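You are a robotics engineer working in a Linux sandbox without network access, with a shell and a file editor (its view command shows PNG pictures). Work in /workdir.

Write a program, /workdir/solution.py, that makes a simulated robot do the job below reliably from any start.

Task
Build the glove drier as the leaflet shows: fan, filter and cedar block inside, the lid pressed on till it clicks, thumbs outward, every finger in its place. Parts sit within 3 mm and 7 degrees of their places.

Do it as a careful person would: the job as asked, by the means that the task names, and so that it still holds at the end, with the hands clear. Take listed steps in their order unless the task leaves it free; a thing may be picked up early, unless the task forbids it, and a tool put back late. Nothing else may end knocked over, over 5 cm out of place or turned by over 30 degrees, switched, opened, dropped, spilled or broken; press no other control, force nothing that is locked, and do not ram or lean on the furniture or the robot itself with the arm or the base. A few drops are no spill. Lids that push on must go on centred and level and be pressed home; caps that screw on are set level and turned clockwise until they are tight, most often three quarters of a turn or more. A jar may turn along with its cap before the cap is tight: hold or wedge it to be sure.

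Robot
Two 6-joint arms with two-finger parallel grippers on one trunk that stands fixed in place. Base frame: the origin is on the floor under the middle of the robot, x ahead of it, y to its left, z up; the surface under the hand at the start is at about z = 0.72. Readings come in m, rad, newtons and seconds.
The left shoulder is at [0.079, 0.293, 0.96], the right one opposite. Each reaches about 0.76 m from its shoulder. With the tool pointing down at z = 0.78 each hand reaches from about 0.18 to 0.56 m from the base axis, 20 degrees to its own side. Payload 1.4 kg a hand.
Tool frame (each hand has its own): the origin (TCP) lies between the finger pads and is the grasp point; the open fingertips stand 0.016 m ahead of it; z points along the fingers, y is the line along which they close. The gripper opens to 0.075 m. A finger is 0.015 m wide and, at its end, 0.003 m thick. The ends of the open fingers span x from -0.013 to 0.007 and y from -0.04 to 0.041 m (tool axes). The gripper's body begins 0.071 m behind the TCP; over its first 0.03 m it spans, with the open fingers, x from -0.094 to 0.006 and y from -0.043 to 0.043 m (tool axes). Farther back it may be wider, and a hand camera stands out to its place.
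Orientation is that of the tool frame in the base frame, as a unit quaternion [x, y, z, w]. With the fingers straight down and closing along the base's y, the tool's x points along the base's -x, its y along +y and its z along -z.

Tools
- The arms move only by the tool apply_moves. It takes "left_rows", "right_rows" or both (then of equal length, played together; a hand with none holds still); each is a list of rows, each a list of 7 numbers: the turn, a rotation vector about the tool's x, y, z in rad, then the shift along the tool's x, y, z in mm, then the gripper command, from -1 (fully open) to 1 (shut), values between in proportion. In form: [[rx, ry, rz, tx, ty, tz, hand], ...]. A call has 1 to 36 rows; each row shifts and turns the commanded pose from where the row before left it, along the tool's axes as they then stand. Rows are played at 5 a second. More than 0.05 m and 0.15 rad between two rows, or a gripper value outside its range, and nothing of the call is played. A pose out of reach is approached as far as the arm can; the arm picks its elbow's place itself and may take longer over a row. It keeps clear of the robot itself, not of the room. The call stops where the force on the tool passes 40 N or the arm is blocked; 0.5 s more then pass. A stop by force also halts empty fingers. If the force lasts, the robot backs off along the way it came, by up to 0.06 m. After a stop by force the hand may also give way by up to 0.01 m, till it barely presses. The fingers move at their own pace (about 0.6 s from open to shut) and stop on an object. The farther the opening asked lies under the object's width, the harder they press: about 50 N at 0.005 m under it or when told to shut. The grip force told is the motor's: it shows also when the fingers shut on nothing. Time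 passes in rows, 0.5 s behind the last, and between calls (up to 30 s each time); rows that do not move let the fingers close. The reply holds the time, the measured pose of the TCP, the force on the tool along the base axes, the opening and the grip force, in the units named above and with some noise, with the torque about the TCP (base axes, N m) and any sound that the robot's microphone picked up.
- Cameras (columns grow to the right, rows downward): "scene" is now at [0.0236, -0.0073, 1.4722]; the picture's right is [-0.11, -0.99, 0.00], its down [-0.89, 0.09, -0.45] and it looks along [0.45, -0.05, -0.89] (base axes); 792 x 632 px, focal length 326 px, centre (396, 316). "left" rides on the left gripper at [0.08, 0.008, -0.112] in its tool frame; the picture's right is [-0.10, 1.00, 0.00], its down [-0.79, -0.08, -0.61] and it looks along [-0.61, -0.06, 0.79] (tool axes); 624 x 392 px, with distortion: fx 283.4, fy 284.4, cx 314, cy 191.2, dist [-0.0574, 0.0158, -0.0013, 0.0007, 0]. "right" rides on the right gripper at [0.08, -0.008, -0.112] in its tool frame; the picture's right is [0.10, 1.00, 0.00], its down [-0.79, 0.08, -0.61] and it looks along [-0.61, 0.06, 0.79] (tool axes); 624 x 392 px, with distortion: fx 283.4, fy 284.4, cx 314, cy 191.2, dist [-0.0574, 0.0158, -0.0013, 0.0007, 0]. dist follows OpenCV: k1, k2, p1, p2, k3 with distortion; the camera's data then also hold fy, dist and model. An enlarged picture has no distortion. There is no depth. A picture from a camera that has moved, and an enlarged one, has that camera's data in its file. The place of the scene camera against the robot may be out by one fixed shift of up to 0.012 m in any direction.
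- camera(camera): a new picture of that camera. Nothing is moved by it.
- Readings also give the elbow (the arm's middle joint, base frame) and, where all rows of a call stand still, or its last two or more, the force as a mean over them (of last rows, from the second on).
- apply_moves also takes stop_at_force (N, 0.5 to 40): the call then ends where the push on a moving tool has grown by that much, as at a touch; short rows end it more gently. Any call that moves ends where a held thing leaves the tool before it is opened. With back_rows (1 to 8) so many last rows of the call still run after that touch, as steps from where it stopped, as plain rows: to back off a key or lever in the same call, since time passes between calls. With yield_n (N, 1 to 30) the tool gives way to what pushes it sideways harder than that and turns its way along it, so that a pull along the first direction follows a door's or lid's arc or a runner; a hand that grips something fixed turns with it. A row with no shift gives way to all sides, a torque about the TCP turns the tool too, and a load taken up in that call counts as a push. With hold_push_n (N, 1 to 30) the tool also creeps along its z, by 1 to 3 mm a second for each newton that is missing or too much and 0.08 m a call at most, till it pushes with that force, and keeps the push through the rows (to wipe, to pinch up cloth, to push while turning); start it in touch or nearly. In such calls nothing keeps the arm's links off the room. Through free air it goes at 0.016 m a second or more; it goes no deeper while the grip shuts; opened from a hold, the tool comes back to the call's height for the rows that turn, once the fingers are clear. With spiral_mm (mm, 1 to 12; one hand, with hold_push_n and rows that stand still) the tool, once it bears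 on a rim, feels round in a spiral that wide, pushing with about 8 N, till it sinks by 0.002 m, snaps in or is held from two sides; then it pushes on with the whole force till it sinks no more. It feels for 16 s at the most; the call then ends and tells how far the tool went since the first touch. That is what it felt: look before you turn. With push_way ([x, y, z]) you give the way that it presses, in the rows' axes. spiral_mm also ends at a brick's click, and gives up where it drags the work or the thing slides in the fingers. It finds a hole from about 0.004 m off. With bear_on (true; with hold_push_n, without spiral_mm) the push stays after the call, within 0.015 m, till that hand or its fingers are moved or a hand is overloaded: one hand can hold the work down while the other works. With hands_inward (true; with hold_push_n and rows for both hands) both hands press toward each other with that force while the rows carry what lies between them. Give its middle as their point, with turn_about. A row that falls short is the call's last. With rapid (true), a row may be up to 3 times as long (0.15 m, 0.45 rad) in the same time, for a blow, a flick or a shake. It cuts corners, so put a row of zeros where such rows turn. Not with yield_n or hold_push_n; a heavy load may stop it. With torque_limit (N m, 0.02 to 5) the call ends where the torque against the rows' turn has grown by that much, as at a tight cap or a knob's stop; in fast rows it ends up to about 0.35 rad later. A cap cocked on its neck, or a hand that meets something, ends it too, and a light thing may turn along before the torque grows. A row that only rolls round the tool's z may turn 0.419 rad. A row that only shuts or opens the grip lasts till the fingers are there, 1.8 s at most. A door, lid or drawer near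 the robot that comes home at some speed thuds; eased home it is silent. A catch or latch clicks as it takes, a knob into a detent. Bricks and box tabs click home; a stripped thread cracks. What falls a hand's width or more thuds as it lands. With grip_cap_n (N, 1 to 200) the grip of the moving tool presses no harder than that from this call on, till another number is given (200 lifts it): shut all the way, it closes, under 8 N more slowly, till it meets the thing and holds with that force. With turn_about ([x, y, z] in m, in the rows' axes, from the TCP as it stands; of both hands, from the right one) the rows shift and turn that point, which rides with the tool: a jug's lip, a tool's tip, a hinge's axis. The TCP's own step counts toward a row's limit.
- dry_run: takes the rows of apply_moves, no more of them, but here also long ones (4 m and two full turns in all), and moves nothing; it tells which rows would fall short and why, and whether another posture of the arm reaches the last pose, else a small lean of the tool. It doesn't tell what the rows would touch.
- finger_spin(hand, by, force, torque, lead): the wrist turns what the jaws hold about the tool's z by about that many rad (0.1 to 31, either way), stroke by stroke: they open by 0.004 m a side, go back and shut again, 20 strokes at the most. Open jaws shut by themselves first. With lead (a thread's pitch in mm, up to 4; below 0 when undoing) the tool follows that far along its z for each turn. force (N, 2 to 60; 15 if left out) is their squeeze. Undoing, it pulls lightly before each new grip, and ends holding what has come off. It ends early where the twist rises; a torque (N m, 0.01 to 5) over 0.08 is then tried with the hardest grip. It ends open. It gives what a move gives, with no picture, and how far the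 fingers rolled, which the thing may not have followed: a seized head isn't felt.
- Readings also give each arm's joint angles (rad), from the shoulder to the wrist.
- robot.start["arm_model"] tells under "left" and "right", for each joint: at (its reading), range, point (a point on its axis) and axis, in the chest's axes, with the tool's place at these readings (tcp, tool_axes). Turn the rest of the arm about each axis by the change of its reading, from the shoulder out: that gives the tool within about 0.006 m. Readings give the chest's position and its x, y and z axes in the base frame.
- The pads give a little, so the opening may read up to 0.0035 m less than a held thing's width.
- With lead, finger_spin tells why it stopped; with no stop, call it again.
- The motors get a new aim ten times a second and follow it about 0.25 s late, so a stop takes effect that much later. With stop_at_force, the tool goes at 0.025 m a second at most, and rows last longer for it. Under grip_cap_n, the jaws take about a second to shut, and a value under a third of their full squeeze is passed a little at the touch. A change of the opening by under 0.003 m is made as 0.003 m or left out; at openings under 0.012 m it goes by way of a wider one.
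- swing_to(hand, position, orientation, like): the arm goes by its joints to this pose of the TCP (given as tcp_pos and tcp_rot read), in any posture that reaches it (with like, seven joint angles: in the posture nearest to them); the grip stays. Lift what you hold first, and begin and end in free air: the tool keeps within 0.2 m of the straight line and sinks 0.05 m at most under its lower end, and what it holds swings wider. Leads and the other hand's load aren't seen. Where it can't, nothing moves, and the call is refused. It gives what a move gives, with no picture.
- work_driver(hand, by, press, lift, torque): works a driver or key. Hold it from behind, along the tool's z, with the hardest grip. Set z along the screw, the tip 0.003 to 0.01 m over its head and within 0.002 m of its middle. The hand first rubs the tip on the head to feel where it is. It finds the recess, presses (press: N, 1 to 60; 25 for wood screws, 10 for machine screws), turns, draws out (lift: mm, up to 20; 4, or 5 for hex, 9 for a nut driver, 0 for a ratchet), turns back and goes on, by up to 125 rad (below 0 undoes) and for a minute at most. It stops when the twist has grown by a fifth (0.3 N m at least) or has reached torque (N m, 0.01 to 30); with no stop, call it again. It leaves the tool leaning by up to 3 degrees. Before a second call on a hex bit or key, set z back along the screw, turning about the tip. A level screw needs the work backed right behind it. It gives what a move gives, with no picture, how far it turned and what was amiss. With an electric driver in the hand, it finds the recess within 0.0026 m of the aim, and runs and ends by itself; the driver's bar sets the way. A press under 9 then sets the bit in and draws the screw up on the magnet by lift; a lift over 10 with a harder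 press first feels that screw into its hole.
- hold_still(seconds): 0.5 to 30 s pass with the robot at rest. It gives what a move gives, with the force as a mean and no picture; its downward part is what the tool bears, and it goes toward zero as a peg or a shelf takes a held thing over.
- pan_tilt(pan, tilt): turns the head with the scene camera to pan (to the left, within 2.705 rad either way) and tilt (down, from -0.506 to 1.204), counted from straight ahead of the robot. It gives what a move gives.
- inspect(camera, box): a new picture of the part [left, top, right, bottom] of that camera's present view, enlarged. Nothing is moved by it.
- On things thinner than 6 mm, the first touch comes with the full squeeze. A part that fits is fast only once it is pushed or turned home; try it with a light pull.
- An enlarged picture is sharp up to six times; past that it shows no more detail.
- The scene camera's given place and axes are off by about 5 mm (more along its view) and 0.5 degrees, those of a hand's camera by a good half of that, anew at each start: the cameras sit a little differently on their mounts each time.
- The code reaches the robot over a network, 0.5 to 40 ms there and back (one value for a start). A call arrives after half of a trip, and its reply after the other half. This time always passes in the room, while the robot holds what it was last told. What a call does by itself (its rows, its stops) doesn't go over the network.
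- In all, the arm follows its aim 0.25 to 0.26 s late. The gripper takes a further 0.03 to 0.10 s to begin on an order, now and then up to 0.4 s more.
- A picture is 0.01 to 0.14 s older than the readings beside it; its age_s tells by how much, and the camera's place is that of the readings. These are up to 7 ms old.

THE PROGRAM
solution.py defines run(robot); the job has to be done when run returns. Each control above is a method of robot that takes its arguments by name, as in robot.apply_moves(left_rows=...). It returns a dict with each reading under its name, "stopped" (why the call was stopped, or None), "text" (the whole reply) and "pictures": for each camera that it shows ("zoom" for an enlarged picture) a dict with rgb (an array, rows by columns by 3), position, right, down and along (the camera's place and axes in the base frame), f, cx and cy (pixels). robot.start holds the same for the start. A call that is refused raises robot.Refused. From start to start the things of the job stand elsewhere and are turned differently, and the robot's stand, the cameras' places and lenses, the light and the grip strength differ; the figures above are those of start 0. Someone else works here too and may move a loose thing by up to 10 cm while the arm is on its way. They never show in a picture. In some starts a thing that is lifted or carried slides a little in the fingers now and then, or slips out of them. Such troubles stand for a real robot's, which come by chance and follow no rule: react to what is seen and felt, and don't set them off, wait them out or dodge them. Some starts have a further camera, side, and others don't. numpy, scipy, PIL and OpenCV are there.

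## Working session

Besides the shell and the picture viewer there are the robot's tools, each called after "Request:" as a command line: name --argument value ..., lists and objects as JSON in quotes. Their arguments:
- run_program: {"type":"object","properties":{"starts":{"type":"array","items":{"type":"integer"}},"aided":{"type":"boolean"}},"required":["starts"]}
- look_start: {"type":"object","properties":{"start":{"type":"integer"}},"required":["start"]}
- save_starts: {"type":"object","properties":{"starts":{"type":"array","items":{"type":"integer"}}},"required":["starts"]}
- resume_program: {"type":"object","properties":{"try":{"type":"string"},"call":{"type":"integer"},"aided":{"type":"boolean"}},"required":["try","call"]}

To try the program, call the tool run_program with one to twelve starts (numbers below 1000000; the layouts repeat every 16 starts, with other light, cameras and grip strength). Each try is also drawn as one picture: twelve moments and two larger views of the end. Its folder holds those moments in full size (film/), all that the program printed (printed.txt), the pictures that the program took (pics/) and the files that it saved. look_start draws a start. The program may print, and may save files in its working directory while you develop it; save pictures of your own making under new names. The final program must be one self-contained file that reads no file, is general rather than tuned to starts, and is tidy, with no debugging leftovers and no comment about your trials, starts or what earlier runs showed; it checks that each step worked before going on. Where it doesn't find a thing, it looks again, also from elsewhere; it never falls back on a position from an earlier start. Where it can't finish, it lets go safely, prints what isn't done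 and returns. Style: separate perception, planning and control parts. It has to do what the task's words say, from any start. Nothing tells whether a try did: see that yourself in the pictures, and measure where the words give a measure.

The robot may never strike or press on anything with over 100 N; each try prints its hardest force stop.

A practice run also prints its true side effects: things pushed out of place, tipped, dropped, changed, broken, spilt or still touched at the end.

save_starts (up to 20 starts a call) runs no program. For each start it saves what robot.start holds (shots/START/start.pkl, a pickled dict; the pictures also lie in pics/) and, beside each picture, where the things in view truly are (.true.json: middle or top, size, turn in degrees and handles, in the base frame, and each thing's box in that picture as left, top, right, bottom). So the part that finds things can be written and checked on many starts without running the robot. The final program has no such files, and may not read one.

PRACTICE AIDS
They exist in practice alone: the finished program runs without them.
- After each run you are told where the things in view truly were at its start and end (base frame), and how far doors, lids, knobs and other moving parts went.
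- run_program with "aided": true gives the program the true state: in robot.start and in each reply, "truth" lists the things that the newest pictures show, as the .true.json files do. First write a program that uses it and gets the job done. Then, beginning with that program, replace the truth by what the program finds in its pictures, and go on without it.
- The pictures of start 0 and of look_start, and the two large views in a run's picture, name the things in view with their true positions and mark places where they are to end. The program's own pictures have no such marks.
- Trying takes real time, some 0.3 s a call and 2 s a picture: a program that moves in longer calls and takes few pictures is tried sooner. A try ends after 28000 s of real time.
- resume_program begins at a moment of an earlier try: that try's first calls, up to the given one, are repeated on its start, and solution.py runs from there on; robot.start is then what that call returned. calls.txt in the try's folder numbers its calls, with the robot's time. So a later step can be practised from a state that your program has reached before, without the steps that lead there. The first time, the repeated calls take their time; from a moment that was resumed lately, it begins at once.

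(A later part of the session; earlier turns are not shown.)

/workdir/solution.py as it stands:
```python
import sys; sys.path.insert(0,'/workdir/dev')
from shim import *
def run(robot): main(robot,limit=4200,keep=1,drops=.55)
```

Request:
run_program --starts '[75,76,77,79]' --aided true

```text
start 75: the program ran to its end; ended at 3183 s after 2474 calls; force stops 0; side effects: none; picture: runs/033_start75/film.png
truly, at the start (base frame, m): glove drier base middle [0.47, 0.0, 0.752], turned -90.0 degrees; fan wheel middle [0.592, 0.406, 0.738], turned 166.0 degrees; air filter middle [0.27, -0.335, 0.744], turned -19.0 degrees; cedar block middle [0.286, -0.447, 0.739], turned -81.0 degrees; wrist tube middle [0.521, 0.401, 0.758], turned -100.0 degrees; drier palm middle [0.413, 0.219, 0.768], turned 146.0 degrees; little finger tube middle [0.607, 0.226, 0.728], turned -93.0 degrees; medium finger tube middle [0.408, 0.311, 0.761], turned -79.0 degrees; long finger tube middle [0.525, 0.195, 0.766], turned -90.0 degrees; medium finger tube middle [0.6, 0.161, 0.752], turned -122.0 degrees; thumb tube middle [0.457, 0.332, 0.753], turned 59.0 degrees; wrist tube middle [0.375, -0.285, 0.758], turned 69.0 degrees; drier palm middle [0.457, -0.356, 0.768], turned -79.0 degrees; little finger tube middle [0.354, -0.339, 0.754], turned 53.0 degrees; medium finger tube middle [0.565, -0.044, 0.761], turned 148.0 degrees; long finger tube middle [0.525, -0.395, 0.766], turned -90.0 degrees
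truly, at the end (base frame, m): glove drier base middle [0.471, 0.001, 0.752], turned -90.0 degrees; fan wheel middle [0.471, 0.001, 0.753], turned -113.0 degrees; wrist tube middle [0.471, 0.073, 0.809], turned -90.0 degrees; drier palm middle [0.471, -0.084, 0.859], turned -91.0 degrees; little finger tube middle [0.472, -0.035, 0.907], turned -27.0 degrees; medium finger tube middle [0.472, 0.06, 0.914], turned -34.0 degrees; long finger tube middle [0.472, 0.084, 0.92], turned -134.0 degrees; medium finger tube middle [0.471, 0.108, 0.914], turned -123.0 degrees; thumb tube middle [0.566, -0.109, 0.738], turned 64.0 degrees; wrist tube middle [0.471, -0.071, 0.809], turned 90.0 degrees; drier palm middle [0.471, 0.086, 0.859], turned 90.0 degrees; little finger tube middle [0.472, 0.036, 0.907], turned 13.0 degrees; medium finger tube middle [0.313, -0.24, 0.737], turned 1.0 degrees; long finger tube middle [0.471, -0.083, 0.92], turned 44.0 degrees; medium finger tube middle [0.471, -0.059, 0.914], turned -16.0 degrees; thumb tube middle [0.472, 0.136, 0.882], turned 11.0 degrees

start 76: the program ran to its end; ended at 1998 s after 1785 calls; force stops 1, the hardest at 42 N; side effects: none; picture: runs/033_start76/film.png
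truly, at the start (base frame, m): glove drier base middle [0.47, -0.05, 0.752], turned -90.0 degrees; fan wheel middle [0.266, 0.231, 0.741], turned -159.0 degrees; air filter middle [0.355, -0.431, 0.744], turned -45.0 degrees; cedar block middle [0.27, -0.338, 0.741], turned -100.0 degrees; wrist tube middle [0.374, 0.411, 0.754], turned 106.0 degrees; drier palm middle [0.44, 0.194, 0.768], turned -105.0 degrees; little finger tube middle [0.505, 0.113, 0.754], turned 59.0 degrees; medium finger tube middle [0.456, 0.352, 0.761], turned 26.0 degrees; long finger tube middle [0.525, 0.145, 0.766], turned -90.0 degrees; medium finger tube middle [0.558, 0.254, 0.761], turned 36.0 degrees; thumb tube middle [0.256, 0.321, 0.753], turned -172.0 degrees; wrist tube middle [0.348, -0.346, 0.758], turned 120.0 degrees; drier palm middle [0.62, -0.413, 0.734], turned -92.0 degrees; little finger tube middle [0.39, -0.257, 0.754], turned 132.0 degrees; medium finger tube middle [0.59, -0.03, 0.752], turned -90.0 degrees; long finger tube middle [0.525, -0.445, 0.766], turned -90.0 degrees
truly, at the end (base frame, m): glove drier base middle [0.471, -0.05, 0.752], turned -90.0 degrees; fan wheel middle [0.471, -0.05, 0.753], turned 83.0 degrees; wrist tube middle [0.471, -0.121, 0.809], turned 90.0 degrees; drier palm middle [0.471, 0.036, 0.859], turned 89.0 degrees; little finger tube middle [0.666, -0.002, 0.727], turned 18.0 degrees; medium finger tube middle [0.471, 0.011, 0.914], turned -5.0 degrees; long finger tube middle [0.471, 0.034, 0.92], turned -105.0 degrees; medium finger tube middle [0.472, 0.059, 0.914], turned -131.0 degrees; thumb tube middle [0.471, -0.185, 0.882], turned -22.0 degrees; wrist tube middle [0.471, 0.022, 0.809], turned 89.0 degrees;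 drier palm middle [0.471, -0.135, 0.859], turned -90.0 degrees; little finger tube middle [0.47, -0.013, 0.907], turned -110.0 degrees; medium finger tube middle [0.663, -0.042, 0.728], turned 20.0 degrees; long finger tube middle [0.471, -0.133, 0.92], turned 92.0 degrees; medium finger tube middle [0.471, -0.109, 0.914], turned -176.0 degrees; thumb tube middle [0.472, 0.086, 0.882], turned 118.0 degrees

start 77: the program ran to its end; ended at 2890 s after 2145 calls; force stops 0; side effects: none; picture: runs/033_start77/film.png
truly, at the start (base frame, m): glove drier base middle [0.42, 0.0, 0.752], turned -90.0 degrees; fan wheel middle [0.236, 0.378, 0.741], turned -72.0 degrees; air filter middle [0.412, -0.434, 0.744], turned 136.0 degrees; cedar block middle [0.308, -0.417, 0.741], turned -116.0 degrees; wrist tube middle [0.555, 0.391, 0.754], turned 140.0 degrees; drier palm middle [0.391, 0.22, 0.768], turned -51.0 degrees; little finger tube middle [0.567, 0.169, 0.745], turned -104.0 degrees; medium finger tube middle [0.221, 0.282, 0.761], turned 112.0 degrees; long finger tube middle [0.475, 0.195, 0.766], turned -90.0 degrees; medium finger tube middle [0.505, 0.046, 0.761], turned -18.0 degrees; thumb tube middle [0.418, 0.434, 0.753], turned -127.0 degrees; wrist tube middle [0.322, -0.223, 0.758], turned -62.0 degrees; drier palm middle [0.213, -0.473, 0.759], turned -128.0 degrees; little finger tube middle [0.522, -0.436, 0.754], turned -169.0 degrees; medium finger tube middle [0.511, -0.055, 0.761], turned -70.0 degrees; long finger tube middle [0.475, -0.395, 0.766], turned -90.0 degrees
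truly, at the end (base frame, m): glove drier base middle [0.422, 0.0, 0.752], turned -90.0 degrees; air filter middle [0.422, -0.08, 0.752], turned -90.0 degrees; wrist tube middle [0.422, -0.071, 0.809], turned 90.0 degrees; drier palm middle [0.422, -0.084, 0.859], turned -90.0 degrees; little finger tube middle [0.422, 0.037, 0.907], turned -88.0 degrees; medium finger tube middle [0.422, 0.061, 0.914], turned -98.0 degrees; long finger tube middle [0.421, 0.084, 0.92], turned 58.0 degrees; medium finger tube middle [0.421, 0.109, 0.914], turned -19.0 degrees; thumb tube middle [0.421, 0.137, 0.882], turned 23.0 degrees; wrist tube middle [0.422, 0.073, 0.809], turned 91.0 degrees; drier palm middle [0.421, 0.086, 0.859], turned 91.0 degrees; little finger tube middle [0.493, -0.057, 0.737], turned 171.0 degrees; medium finger tube middle [0.423, -0.059, 0.914], turned -114.0 degrees; long finger tube middle [0.423, -0.083, 0.92], turned -79.0 degrees; medium finger tube middle [0.422, -0.107, 0.914], turned 83.0 degrees; thumb tube middle [0.422, -0.134, 0.882], turned -107.0 degrees

start 79: the program ran to its end; ended at 684 s after 619 calls; force stops 0; side effects: none; picture: runs/033_start79/film.png
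truly, at the start (base frame, m): glove drier base middle [0.47, 0.0, 0.752], turned -90.0 degrees; fan wheel middle [0.365, 0.413, 0.741], turned 20.0 degrees; air filter middle [0.369, -0.163, 0.744], turned 95.0 degrees; cedar block middle [0.31, -0.202, 0.741], turned 4.0 degrees; wrist tube middle [0.313, 0.288, 0.758], turned -6.0 degrees; drier palm middle [0.407, 0.219, 0.768], turned -110.0 degrees; little finger tube middle [0.594, 0.145, 0.745], turned -123.0 degrees; medium finger tube middle [0.263, 0.333, 0.761], turned -67.0 degrees; long finger tube middle [0.525, 0.195, 0.766], turned -90.0 degrees; medium finger tube middle [0.611, 0.233, 0.732], turned 73.0 degrees; thumb tube middle [0.607, 0.381, 0.729], turned 83.0 degrees; wrist tube middle [0.439, -0.414, 0.758], turned -65.0 degrees; drier palm middle [0.562, -0.496, 0.734], turned -173.0 degrees; little finger tube middle [0.324, -0.413, 0.754], turned -103.0 degrees; long finger tube middle [0.525, -0.395, 0.766], turned -90.0 degrees; medium finger tube middle [0.59, -0.177, 0.752], turned -21.0 degrees
truly, at the end (base frame, m): glove drier base middle [0.47, 0.0, 0.752], turned -90.0 degrees; fan wheel middle [0.47, 0.0, 0.753], turned -92.0 degrees; wrist tube middle [0.313, 0.288, 0.758], turned -6.0 degrees; drier palm middle [0.407, 0.219, 0.768], turned -110.0 degrees; little finger tube middle [0.594, 0.145, 0.745], turned -123.0 degrees; medium finger tube middle [0.263, 0.333, 0.761], turned -67.0 degrees; long finger tube middle [0.525, 0.195, 0.766], turned -90.0 degrees; medium finger tube middle [0.611, 0.233, 0.732], turned 73.0 degrees; thumb tube middle [0.607, 0.381, 0.729], turned 83.0 degrees; wrist tube middle [0.439, -0.414, 0.758], turned -65.0 degrees; drier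 palm middle [0.562, -0.496, 0.734], turned -173.0 degrees; little finger tube middle [0.324, -0.413, 0.754], turned -103.0 degrees; medium finger tube middle [0.624, -0.301, 0.752], turned 89.0 degrees; long finger tube middle [0.525, -0.395, 0.766], turned -90.0 degrees; medium finger tube middle [0.59, -0.177, 0.752], turned -21.0 degrees; thumb tube middle [0.562, 0.051, 0.753], turned 102.0 degrees
ild
    self.carry_on()
    ~~~~~~~~~~~~~^^
  File "/workdir/dev/shim.py", line 14, in <lambda>
    old=getattr(owner,name); ORIG.setdefault((owner,name),old); setattr(owner,name,lambda *a,**k:f(old,*a,**k))
                                                                                                 ~^^^^^^^^^^^^
  File "/workdir/dev/inject.py", line 23, in _
    seat=s.left_to_do()[0]; log('!! SKIP',seat.name,t); s.free_hands()
         ~~~~~~~~~~~~~~^^^
IndexError: list index out of range
```

```bash
cd /workdir && cat > dev/ds.sh <<'E'
#!/bin/bash
# drop summary: ds.sh RUN [width]
for r in /workdir/runs/$1*; do echo "## ${r##*/}"; grep -h 'DROP\|TRUE\|  over\|closer\|!!\|END' $r/log.txt | grep -v 'injected' | sed 's/ e-t.*//; s/ finger//g; s/ tube//g; s/stopped in row [0-9]* ([a-z]* hand): //; s/; the commanded.*//; s/\.[0-9]\([] ]\)/\1/g' | uniq | cut -c1-${2:-110}; done
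E
chmod +x dev/ds.sh; dev/ds.sh 033_start79; dev/ds.sh 033_start76
```

```text
## 033_start79
  closer [610 383 729] thumb -> thumb 0.68 [610 383 729] tilt 89
  closer [617 235 732] medium -> medium 0.68 [618 234 731] tilt 99
  closer [267 332 761] medium -> medium 0.72 [266 332 761] tilt 0
  closer [572 -493 736] palm -> palm 0.68 [573 -494 735] tilt 87
  closer [450 -413 758] wrist -> wrist 0.61 [450 -413 758] tilt 0
  DROP cedar block rel [-4 62 135]
  TRUE cedar block [446 75 752] rel [-31 74 23] tilt 90
  over cedar block 0.84 [444 75 752] tilt 92
  closer [444 75 752] cedar block -> cedar block 0.76 [444 75 752] tilt 90
  DROP filter rel [-15 -78 80]
  TRUE air filter [470 -63 761] rel [-7 -65 32] tilt 97
  over filter 0.76 [493 -69 741] tilt 90
  closer [493 -69 741] filter -> filter 0.73 [470 -64 760] tilt 97
  DROP fan rel [9 80 137]
  TRUE fan wheel [485 80 773] rel [8 79 44] tilt 0
  over fan 0.81 [485 81 772] tilt 0
  closer [485 81 772] fan -> fan 0.83 [485 81 772] tilt 0
  DROP lid rel [-6 -3 77]
!! SKIP lid the drier can't be made out
    seat=s.left_to_do()[0]; log('!! SKIP',seat.name,t); s.free_hands()
END t=678 real 947 cpu 194 {'apply_moves': (221, 468), 'pan_tilt': (1, 1), 'cameras': (1, 1), 'inspects': (142
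## 033_start76
  closer [621 -86 729] thumb -> thumb 0.73 [621 -86 729] tilt 90 
  closer [625 -419 734] palm -> palm 0.68 [625 -419 734] tilt 88
  closer [266 223 742] fan -> fan 0.76 [267 224 741] tilt 0
  closer [374 403 754] wrist -> wrist 0.66 [374 403 753] tilt 15
  DROP filter rel [-0 -83 81]
  TRUE air filter [473 -169 741] rel [-0 -113 11] tilt 90
  over filter 0.93 [475 -169 741] tilt 90
  closer [475 -169 741] filter -> filter 0.90 [472 -167 741] tilt 90
!! t=398 filter: no hand can get at the filter
!! t=408 filter: no hand can get at the filter
!! SKIP filter the filter couldn't be fitted
  DROP wrist rel [1 147 130]
!! t=578 the palm isn't where it was
  TRUE wrist [392 106 751] rel [-82 163 22] tilt 90
  TRUE drier palm [438 168 768] rel [-36 225 39] tilt 28
  over palm 0.77 [437 169 767] tilt 30 wrist 0.72 [390 107 751] tilt 90
  closer [437 169 767] palm -> palm 0.82 [436 168 766] tilt 28
  closer [390 107 751] wrist -> wrist? 0.56 [391 106 749] tilt 90
  closer [391 106 749] wrist -> wrist 0.68 [391 106 751] tilt 90
  DROP wrist rel [-42 -29 129]
  TRUE wrist [439 -83 809] rel [-35 -27 80] tilt 0
  over wrist 0.81 [439 -83 808] tilt 0
  closer [439 -83 808] wrist -> wrist 0.76 [439 -83 808] tilt 0
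  DROP palm rel [-8 163 179]
  TRUE drier palm [466 132 783] rel [-8 189 54] tilt 49
  over palm 0.64 [465 133 782] tilt 49
  closer [465 133 782] palm -> palm 0.75 [465 133 782] tilt 49
  DROP palm rel [-38 -85 164]
  TRUE drier palm [348 -193 743] rel [-126 -137 14] tilt 90
  over palm 0.69 [348 -193 743] tilt 90
  closer [348 -193 743] palm -> palm 0.66 [347 -195 743] tilt 90
!! t=1158 right palm: the right arm was stopped: the force on the tool passed its limit at 42 N (the readings 
  DROP thumb rel [-5 142 183]
  TRUE thumb [458 148 738] rel [-16 205 9] tilt 90
  over thumb 0.38 [457 149 738] tilt 90
  closer [457 149 738] thumb -> thumb 0.68 [457 149 739] tilt 89
  DROP little rel [-1 36 210]
  TRUE little [669 -8 728] rel [195 48 -0] tilt 90
  over little 0.55 [669 -7 727] tilt 90
  closer [669 -7 727] little -> little 0.77 [668 -7 727] tilt 90
  DROP medium rel [-36 110 217]
  TRUE medium [437 52 812] rel [-38 109 83] tilt 0
  over medium 0.89 [436 53 810] tilt 0
  closer [436 53 810] medium -> medium 0.90 [436 53 810] tilt 0
!! t=1790 right little: no hand can get at the little
!! SKIP right little the right little couldn't be fitted
  DROP medium rel [66 -29 168]
!! t=1836 the little isn't where it was
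  TRUE little [670 -8 727] rel [195 48 -1] tilt 90
  TRUE medium [667 -48 728] rel [192 8 -0] tilt 90
  over medium 0.73 [666 -46 728] tilt 90
  closer [666 -46 728] medium -> little? 0.53 [666 -8 725] tilt 90
  closer [666 -8 725] little -> little 0.66 [668 -7 725] tilt 90
!! t=1915 right index: no hand can get at the medium
!! SKIP right index the right index couldn't be fitted
!! t=1997 the glove drier is built
END t=1997 real 2884 cpu 574 {'apply_moves': (620, 1548), 'pan_tilt': (1, 1), 'cameras': (1, 1), 'inspects': (
```

```bash
cd /workdir && (dev/ds.sh 033_start75; dev/ds.sh 033_start77) | grep -v 'closer.*-> [a-z ]* 0\.[6-9][0-9] ' | grep -v '^  over [a-z ]* 0\.[6-9]' | cut -c1-105
```

```text
## 033_start75
  DROP cedar block rel [-3 88 42]
  DROP filter rel [-16 -134 101]
  TRUE air filter [442 -104 763] rel [-15 -101 34] tilt 84
  over filter 0.55 [463 -105 741] tilt 90
  DROP fan rel [41 50 92]
  TRUE fan wheel [482 32 765] rel [25 36 35] tilt 90
!! t=664 fan: the drier isn't seen where it was
  DROP palm rel [-2 99 169]
  TRUE drier palm [541 270 748] rel [83 274 19] tilt 83
  DROP palm rel [-37 -88 169]
  TRUE drier palm [410 -122 819] rel [-49 -119 90] tilt 28
  over palm 0.40 [415 -113 818] tilt 0
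  closer [415 -113 818] palm ->
  closer [438 -94 789] ->
  closer [439 -154 739] ->
  closer [408 -94 789] ->
  closer [439 -154 739] ->
  closer [528 -93 739] ->
  closer [527 26 739] ->
  closer [202 -546 730] ->
  closer [526 116 739] ->
  closer [193 503 730] ->
!! t=1244 right palm: it can't be found
  TRUE drier palm [410 -122 819] rel [-49 -119 90] tilt 28
  over palm 0.40 [418 -110 818] tilt 6
  closer [418 -110 818] palm ->
  closer [438 -94 789] ->
  closer [439 -154 739] ->
  closer [527 86 739] ->
  closer [202 -546 730] ->
  closer [528 -63 739] ->
  closer [193 503 730] ->
  closer [439 -154 739] -> palm? 0.44 [386 -190 743] tilt 90
  closer [386 -190 743] palm ->
  closer [526 206 739] ->
!! t=1392 right palm: it can't be found
  TRUE drier palm [384 -189 743] rel [-75 -186 14] tilt 90
  DROP thumb rel [3 197 167]
  TRUE thumb [484 217 738] rel [25 221 9] tilt 90
  DROP medium rel [-2 109 214]
  TRUE medium [457 104 914] rel [-2 108 185] tilt 0
  over medium 1.02 [457 105 913] tilt 1
  closer [457 105 913] medium -> medium 1.01 [456 105 913] tilt 0
  DROP long rel [-1 86 221]
  TRUE long [458 79 920] rel [-1 83 191] tilt 0
  DROP thumb rel [35 -96 235]
  TRUE thumb [554 -113 738] rel [95 -110 9] tilt 90
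  over
  closer [528 -93 739] -> thumb? 0.40 [554 -112 739] tilt 99
  closer [554 -112 739] thumb -> thumb? 0.36 [554 -112 738] tilt 90
  closer [554 -112 738] thumb -> thumb? 0.43 [555 -112 738] tilt 90
!! t=1949 right thumb: no hand can get at the thumb
  closer [555 -112 738] thumb -> thumb? 0.38 [553 -113 739] tilt 95
  closer [553 -113 739] thumb -> thumb? 0.41 [554 -111 739] tilt 94
!! t=1981 right thumb: no hand can get at the thumb
  closer [554 -111 739] thumb -> thumb? 0.49 [554 -112 739] tilt 95
  closer [554 -112 739] thumb -> thumb? 0.42 [554 -111 738] tilt 90
!! t=2018 right thumb: no hand can get at the thumb
  closer [554 -111 738] thumb -> thumb? 0.41 [554 -112 739] tilt 95
  closer [554 -112 739] thumb -> thumb? 0.40 [554 -111 739] tilt 94
!! t=2046 right thumb: no hand can get at the thumb
  closer [554 -111 739] thumb -> thumb? 0.50 [554 -112 739] tilt 94
  closer [554 -112 739] thumb -> thumb? 0.42 [554 -111 738] tilt 90
!! SKIP right thumb the right thumb couldn't be fitted
  closer [554 -111 738] thumb -> thumb? 0.40 [554 -112 739] tilt 95
  closer [554 -112 739] thumb -> thumb? 0.42 [554 -111 738] tilt 90
!! t=2150 right little: no clear way for the left arm
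!! t=2162 freeing the left hand: no clear way for the left arm
  TRUE little [317 389 737] rel [-142 393 8] tilt 90
  over little 0.58 [314 388 736] tilt 90
  closer [554 -111 738] thumb -> thumb? 0.36 [553 -113 739] tilt 96
  closer [553 -113 739] thumb -> thumb? 0.40 [554 -112 740] tilt 94
  DROP little rel [-45 57 270]
  TRUE little [349 100 737] rel [-110 104 8] tilt 90
  over little 0.56 [348 100 736] tilt 90
  closer [554 -112 740] thumb -> thumb? 0.49 [553 -112 739] tilt 94
  closer [553 -112 739] thumb -> thumb? 0.42 [554 -112 738] tilt 90
  closer [554 -112 738] thumb -> thumb? 0.41 [554 -112 739] tilt 95
  closer [554 -112 739] thumb -> thumb? 0.41 [554 -111 739] tilt 94
  closer [554 -111 739] thumb -> thumb? 0.51 [554 -112 739] tilt 94
  closer [554 -112 739] thumb -> thumb? 0.42 [553 -111 738] tilt 90
  DROP medium rel [44 -50 232]
  TRUE medium [538 -43 737] rel [79 -40 8] tilt 90
  closer [553 -111 738] thumb -> thumb? 0.39 [553 -113 739] tilt 95
  closer [531 -19 759] medium -> medium? 0.53 [538 -41 737] tilt 90
  closer [553 -113 739] thumb -> thumb? 0.42 [554 -111 740] tilt 94
  closer [538 -41 737] medium -> medium? 0.57 [539 -41 737] tilt 89
  closer [539 -41 737] medium -> medium? 0.53 [540 -40 737] tilt 90
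  closer [554 -111 740] thumb -> thumb? 0.38 [553 -113 739] tilt 95
  closer [540 -40 737] medium -> medium? 0.60 [539 -43 737] tilt 90
  closer [553 -113 739] thumb -> thumb? 0.41 [553 -111 740] tilt 94
  closer [539 -43 737] medium -> medium? 0.61 [538 -42 737] tilt 90
!! t=2693 right index: no hand can get at the medium
  closer [553 -111 740] thumb -> thumb? 0.36 [552 -113 739] tilt 94
  closer [538 -42 737] medium -> medium? 0.63 [539 -42 737] tilt 90
  closer [552 -113 739] thumb -> thumb? 0.42 [553 -111 739] tilt 94
  closer [539 -42 737] medium -> medium? 0.55 [537 -45 737] tilt 90
!! t=2742 right index: no hand can get at the medium
  closer [553 -111 739] thumb -> thumb? 0.40 [553 -112 739] tilt 95
  closer [537 -45 737] medium -> medium? 0.62 [539 -42 737] tilt 90
  closer [553 -112 739] thumb -> thumb? 0.41 [554 -111 739] tilt 94
  closer [539 -42 737] medium -> medium? 0.56 [538 -42 736] tilt 89
!! t=2789 right index: no hand can get at the medium
  closer [554 -111 739] thumb -> thumb? 0.38 [553 -113 739] tilt 94
  closer [538 -42 736] medium -> medium? 0.62 [539 -42 737] tilt 90
  closer [553 -113 739] thumb -> thumb? 0.42 [554 -111 738] tilt 90
  closer [539 -42 737] medium -> medium? 0.57 [538 -42 736] tilt 89
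!! t=2837 right index: no hand can get at the medium
  closer [554 -111 738] thumb -> thumb? 0.41 [547 -112 738] tilt 94
  closer [538 -42 736] medium -> medium? 0.58 [538 -42 736] tilt 89
  closer [547 -112 738] thumb ->
  closer [538 -42 736] medium -> thumb? 0.49 [552 -111 740] tilt 90
!! t=2927 right index: no clear way for the right arm
!! t=2944 freeing the right hand: no clear way for the right arm
  TRUE medium [301 -244 737] rel [-158 -241 8] tilt 90
  closer [552 -111 740] thumb -> thumb? 0.40 [554 -112 738] tilt 95
  closer [302 -245 737] medium -> medium 0.59 [303 -246 737] tilt 91
  closer [554 -112 738] thumb -> thumb? 0.43 [554 -111 740] tilt 94
!! SKIP right index the right index couldn't be fitted
  closer [554 -111 740] thumb -> thumb? 0.40 [554 -113 739] tilt 95
  closer [554 -113 739] thumb -> thumb? 0.40 [554 -111 739] tilt 94
  DROP long rel [5 -85 223]
  closer [554 -111 739] thumb -> thumb? 0.37 [553 -112 739] tilt 95
  closer [553 -112 739] thumb -> thumb? 0.41 [554 -111 740] tilt 93
  closer [554 -111 740] thumb -> thumb? 0.40 [553 -113 740] tilt 95
  closer [553 -113 740] thumb -> thumb? 0.41 [554 -111 738] tilt 90
!! t=3182 the glove drier is built
END t=3182 real 4321 cpu 1067 {'apply_moves': (846, 2297), 'pan_tilt': (1, 1), 'cameras': (1, 1), 'inspec
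## 033_start77
  closer [212 -472 758] palm -> palm? 0.60 [210 -472 758] tilt 28
  DROP fan rel [0 2 154]
  TRUE fan wheel [421 50 763] rel [2 50 34] tilt 143
  over fan 0.33 [409 48 778] tilt 56
  DROP lid rel [-97 18 237]
!! t=482 the fan isn't where it was
  TRUE fan wheel [419 0 753] rel [-0 0 24] tilt 180
  over lid 0.43 [321 21 762] tilt 12
  closer [399 30 746] ->
  closer [369 -29 746] ->
  closer [309 30 739] ->
  closer [489 -29 739] ->
  closer [429 60 746] ->
  closer [339 0 739] ->
  closer [279 0 739] ->
  closer [519 -59 739] ->
  closer [189 511 730] ->
!! t=631 fan: it can't be found
  TRUE fan wheel [420 0 753] rel [-0 0 24] tilt 180
  over
  closer [369 90 746] ->
  closer [189 511 730] ->
  closer [429 0 781] ->
  closer [219 31 781] ->
  closer [189 -539 730] ->
  closer [399 240 739] ->
  closer [579 420 730] ->
  closer [399 180 739] ->
  closer [489 -89 739] ->
  closer [159 -419 730] ->
!! t=758 fan: it can't be found
  TRUE fan wheel [420 0 753] rel [-0 0 24] tilt 180
  over
  closer [369 90 746] ->
  closer [189 511 730] ->
  closer [429 0 781] ->
  closer [219 31 781] ->
  closer [189 -539 730] ->
  closer [399 240 739] ->
  closer [579 420 730] ->
  closer [489 -89 739] ->
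  closer [159 -419 730] ->
  closer [159 391 730] ->
!! t=882 fan: it can't be found
  TRUE fan wheel [419 0 753] rel [-0 0 24] tilt 180
  over
  closer [369 90 746] ->
  closer [189 511 730] ->
  closer [429 0 781] ->
  closer [219 31 781] ->
  closer [189 -539 730] ->
  closer [399 240 739] ->
  closer [579 420 730] ->
  closer [489 -89 739] ->
  closer [159 -419 730] ->
  closer [159 391 730] ->
!! t=1003 fan: it can't be found
  TRUE fan wheel [419 0 753] rel [-0 0 24] tilt 180
  over
  closer [369 90 746] ->
  closer [189 511 730] ->
  closer [429 0 781] ->
  closer [219 31 781] ->
  closer [189 -539 730] ->
  closer [399 240 739] ->
  closer [579 420 730] ->
  closer [489 -89 739] ->
  closer [159 -419 730] ->
  closer [159 391 730] ->
!! SKIP fan the fan couldn't be fitted
  DROP wrist rel [56 125 132]
!! t=1235 the little isn't where it was
  TRUE wrist [566 292 735] rel [146 292 6] tilt 90
  TRUE little [609 174 728] rel [189 174 -0] tilt 90
  closer [610 175 727] little -> little? 0.63 [609 175 727] tilt 90
  closer [563 290 749] wrist ->
  closer [609 175 727] little -> little? 0.59 [609 174 727] tilt 90
  closer [609 174 727] little -> little? 0.63 [609 175 727] tilt 90
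  closer [609 175 727] little -> little? 0.61 [609 174 727] tilt 90
  closer [609 174 727] little -> little? 0.59 [609 175 727] tilt 90
  closer [609 175 727] little -> little? 0.59 [609 174 727] tilt 90
  DROP wrist rel [-0 -70 110]
  closer [609 174 727] little -> little? 0.61 [609 175 727] tilt 90
  closer [609 175 727] little -> little? 0.63 [609 174 727] tilt 90
  closer [609 174 727] little -> little? 0.59 [607 176 727] tilt 90
  closer [607 176 727] little -> little? 0.62 [609 174 727] tilt 90
  DROP palm rel [-1 86 162]
  TRUE drier palm [507 266 748] rel [86 266 19] tilt 80
  closer [609 174 727] little -> little? 0.64 [609 175 727] tilt 90
  closer [609 175 727] little -> little? 0.62 [609 175 727] tilt 90
  closer [609 175 727] little -> little? 0.62 [609 176 727] tilt 90
  closer [609 176 727] little -> little? 0.61 [608 174 727] tilt 90
  closer [608 174 727] little -> little? 0.62 [608 175 727] tilt 90
  closer [608 175 727] little -> little? 0.63 [609 175 727] tilt 90
  DROP palm rel [-50 -80 176]
  TRUE drier palm [265 -61 743] rel [-156 -62 14] tilt 90
  closer [609 175 727] little -> little? 0.62 [608 175 727] tilt 90
  closer [608 175 727] little -> little? 0.63 [609 175 727] tilt 90
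  closer [609 175 727] little -> little? 0.60 [609 175 727] tilt 90
  closer [609 175 727] little -> little? 0.62 [609 175 727] tilt 90
  closer [609 175 727] little -> little? 0.63 [609 175 727] tilt 90
  closer [609 175 727] little -> little? 0.64 [609 175 727] tilt 90
  closer [609 175 727] little -> little? 0.63 [609 175 727] tilt 90
  closer [609 175 727] little -> little? 0.61 [609 175 727] tilt 90
  DROP little rel [15 20 215]
  TRUE little [492 -56 737] rel [71 -57 8] tilt 90
  over
  closer [609 175 727] little -> little? 0.64 [609 175 727] tilt 90
  closer [609 175 727] little -> little? 0.63 [609 174 727] tilt 90
  closer [489 60 739] -> little? 0.59 [480 -46 736] tilt 90
  DROP long rel [-10 83 229]
!! t=2583 right little: no hand can get at the little
!! SKIP right little the right little couldn't be fitted
  DROP long rel [-62 -92 218]
  TRUE long [297 -86 737] rel [-125 -87 9] tilt 90
!! t=2890 the glove drier is built
END t=2890 real 3948 cpu 908 {'apply_moves': (763, 2154), 'pan_tilt': (1, 1), 'cameras': (1, 1), 'inspect
```

```bash
cd /workdir; ls; ls src dev; wc -l src/*; cat dev/build.sh; cat dev/mk.sh; df -h . | tail -1
```

```text
data
dev
pics
runs
shots
snaps
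solution.py
src
start0
dev:
D.json
__pycache__
ba.py
base.py
build.sh
c1.py
calls.py
ds.sh
dv.py
ed.py
inject.py
jl.py
jt.py
jw.py
k1.py
k2.py
kin6.pkl
le.py
lk.py
mk.sh
o1.py
p1.py
p2.py
p3.py
pall.sh
pshapes.py
replay.py
s1.py
s2.py
shim.py
slide.py
slips.py
sm.sh
sol_insert.py
t1.py
t2.py
t3.py
t4.py
t5.py
t6.py
t7.py
t8.py
tr.sh
v.py
w1.py

src:
a_geometry.py
b_models.py
c_kinematics.py
d_fitting.py
e1_world.py
e2_survey.py
e3_looks.py
f_planning.py
g_control.py
h1_workplace.py
h2_handling.py
h3_job.py
   266 src/a_geometry.py
   291 src/b_models.py
   148 src/c_kinematics.py
   359 src/d_fitting.py
   175 src/e1_world.py
   375 src/e2_survey.py
    94 src/e3_looks.py
   396 src/f_planning.py
   257 src/g_control.py
   167 src/h1_workplace.py
   246 src/h2_handling.py
   172 src/h3_job.py
  2946 total
#!/bin/bash
# single-file build -> $1 (default /workdir/solution.py)
cd /workdir; python3 - "${1:-/workdir/solution.py}" <<'P'
import glob,sys
s='\n\n'.join(open(f).read().rstrip('\n')+'\n' for f in sorted(glob.glob('src/*.py')))
open(sys.argv[1],'w').write(s); compile(s,'solution','exec')
P
#!/bin/bash
# dev solution: mk.sh "resume=...,stop=..."
printf "import sys; sys.path.insert(0,'/workdir/dev')\nfrom shim import *\ndef run(robot): main(robot,$1)\n" > /workdir/solution.py
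/dev/vda        252G   26G   56G  32% /
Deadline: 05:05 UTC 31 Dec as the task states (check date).
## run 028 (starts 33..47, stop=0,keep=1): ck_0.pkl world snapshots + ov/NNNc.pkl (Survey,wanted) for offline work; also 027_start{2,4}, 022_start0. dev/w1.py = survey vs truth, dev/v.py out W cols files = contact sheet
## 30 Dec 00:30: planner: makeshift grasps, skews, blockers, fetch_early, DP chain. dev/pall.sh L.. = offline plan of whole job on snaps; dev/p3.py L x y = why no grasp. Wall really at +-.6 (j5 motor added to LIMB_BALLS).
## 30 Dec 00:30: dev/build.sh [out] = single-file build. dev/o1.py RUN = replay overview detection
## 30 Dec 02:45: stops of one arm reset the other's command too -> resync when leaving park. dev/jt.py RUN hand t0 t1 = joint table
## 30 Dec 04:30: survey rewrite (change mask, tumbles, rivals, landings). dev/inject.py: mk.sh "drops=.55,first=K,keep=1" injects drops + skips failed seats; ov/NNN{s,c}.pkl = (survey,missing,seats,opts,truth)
```

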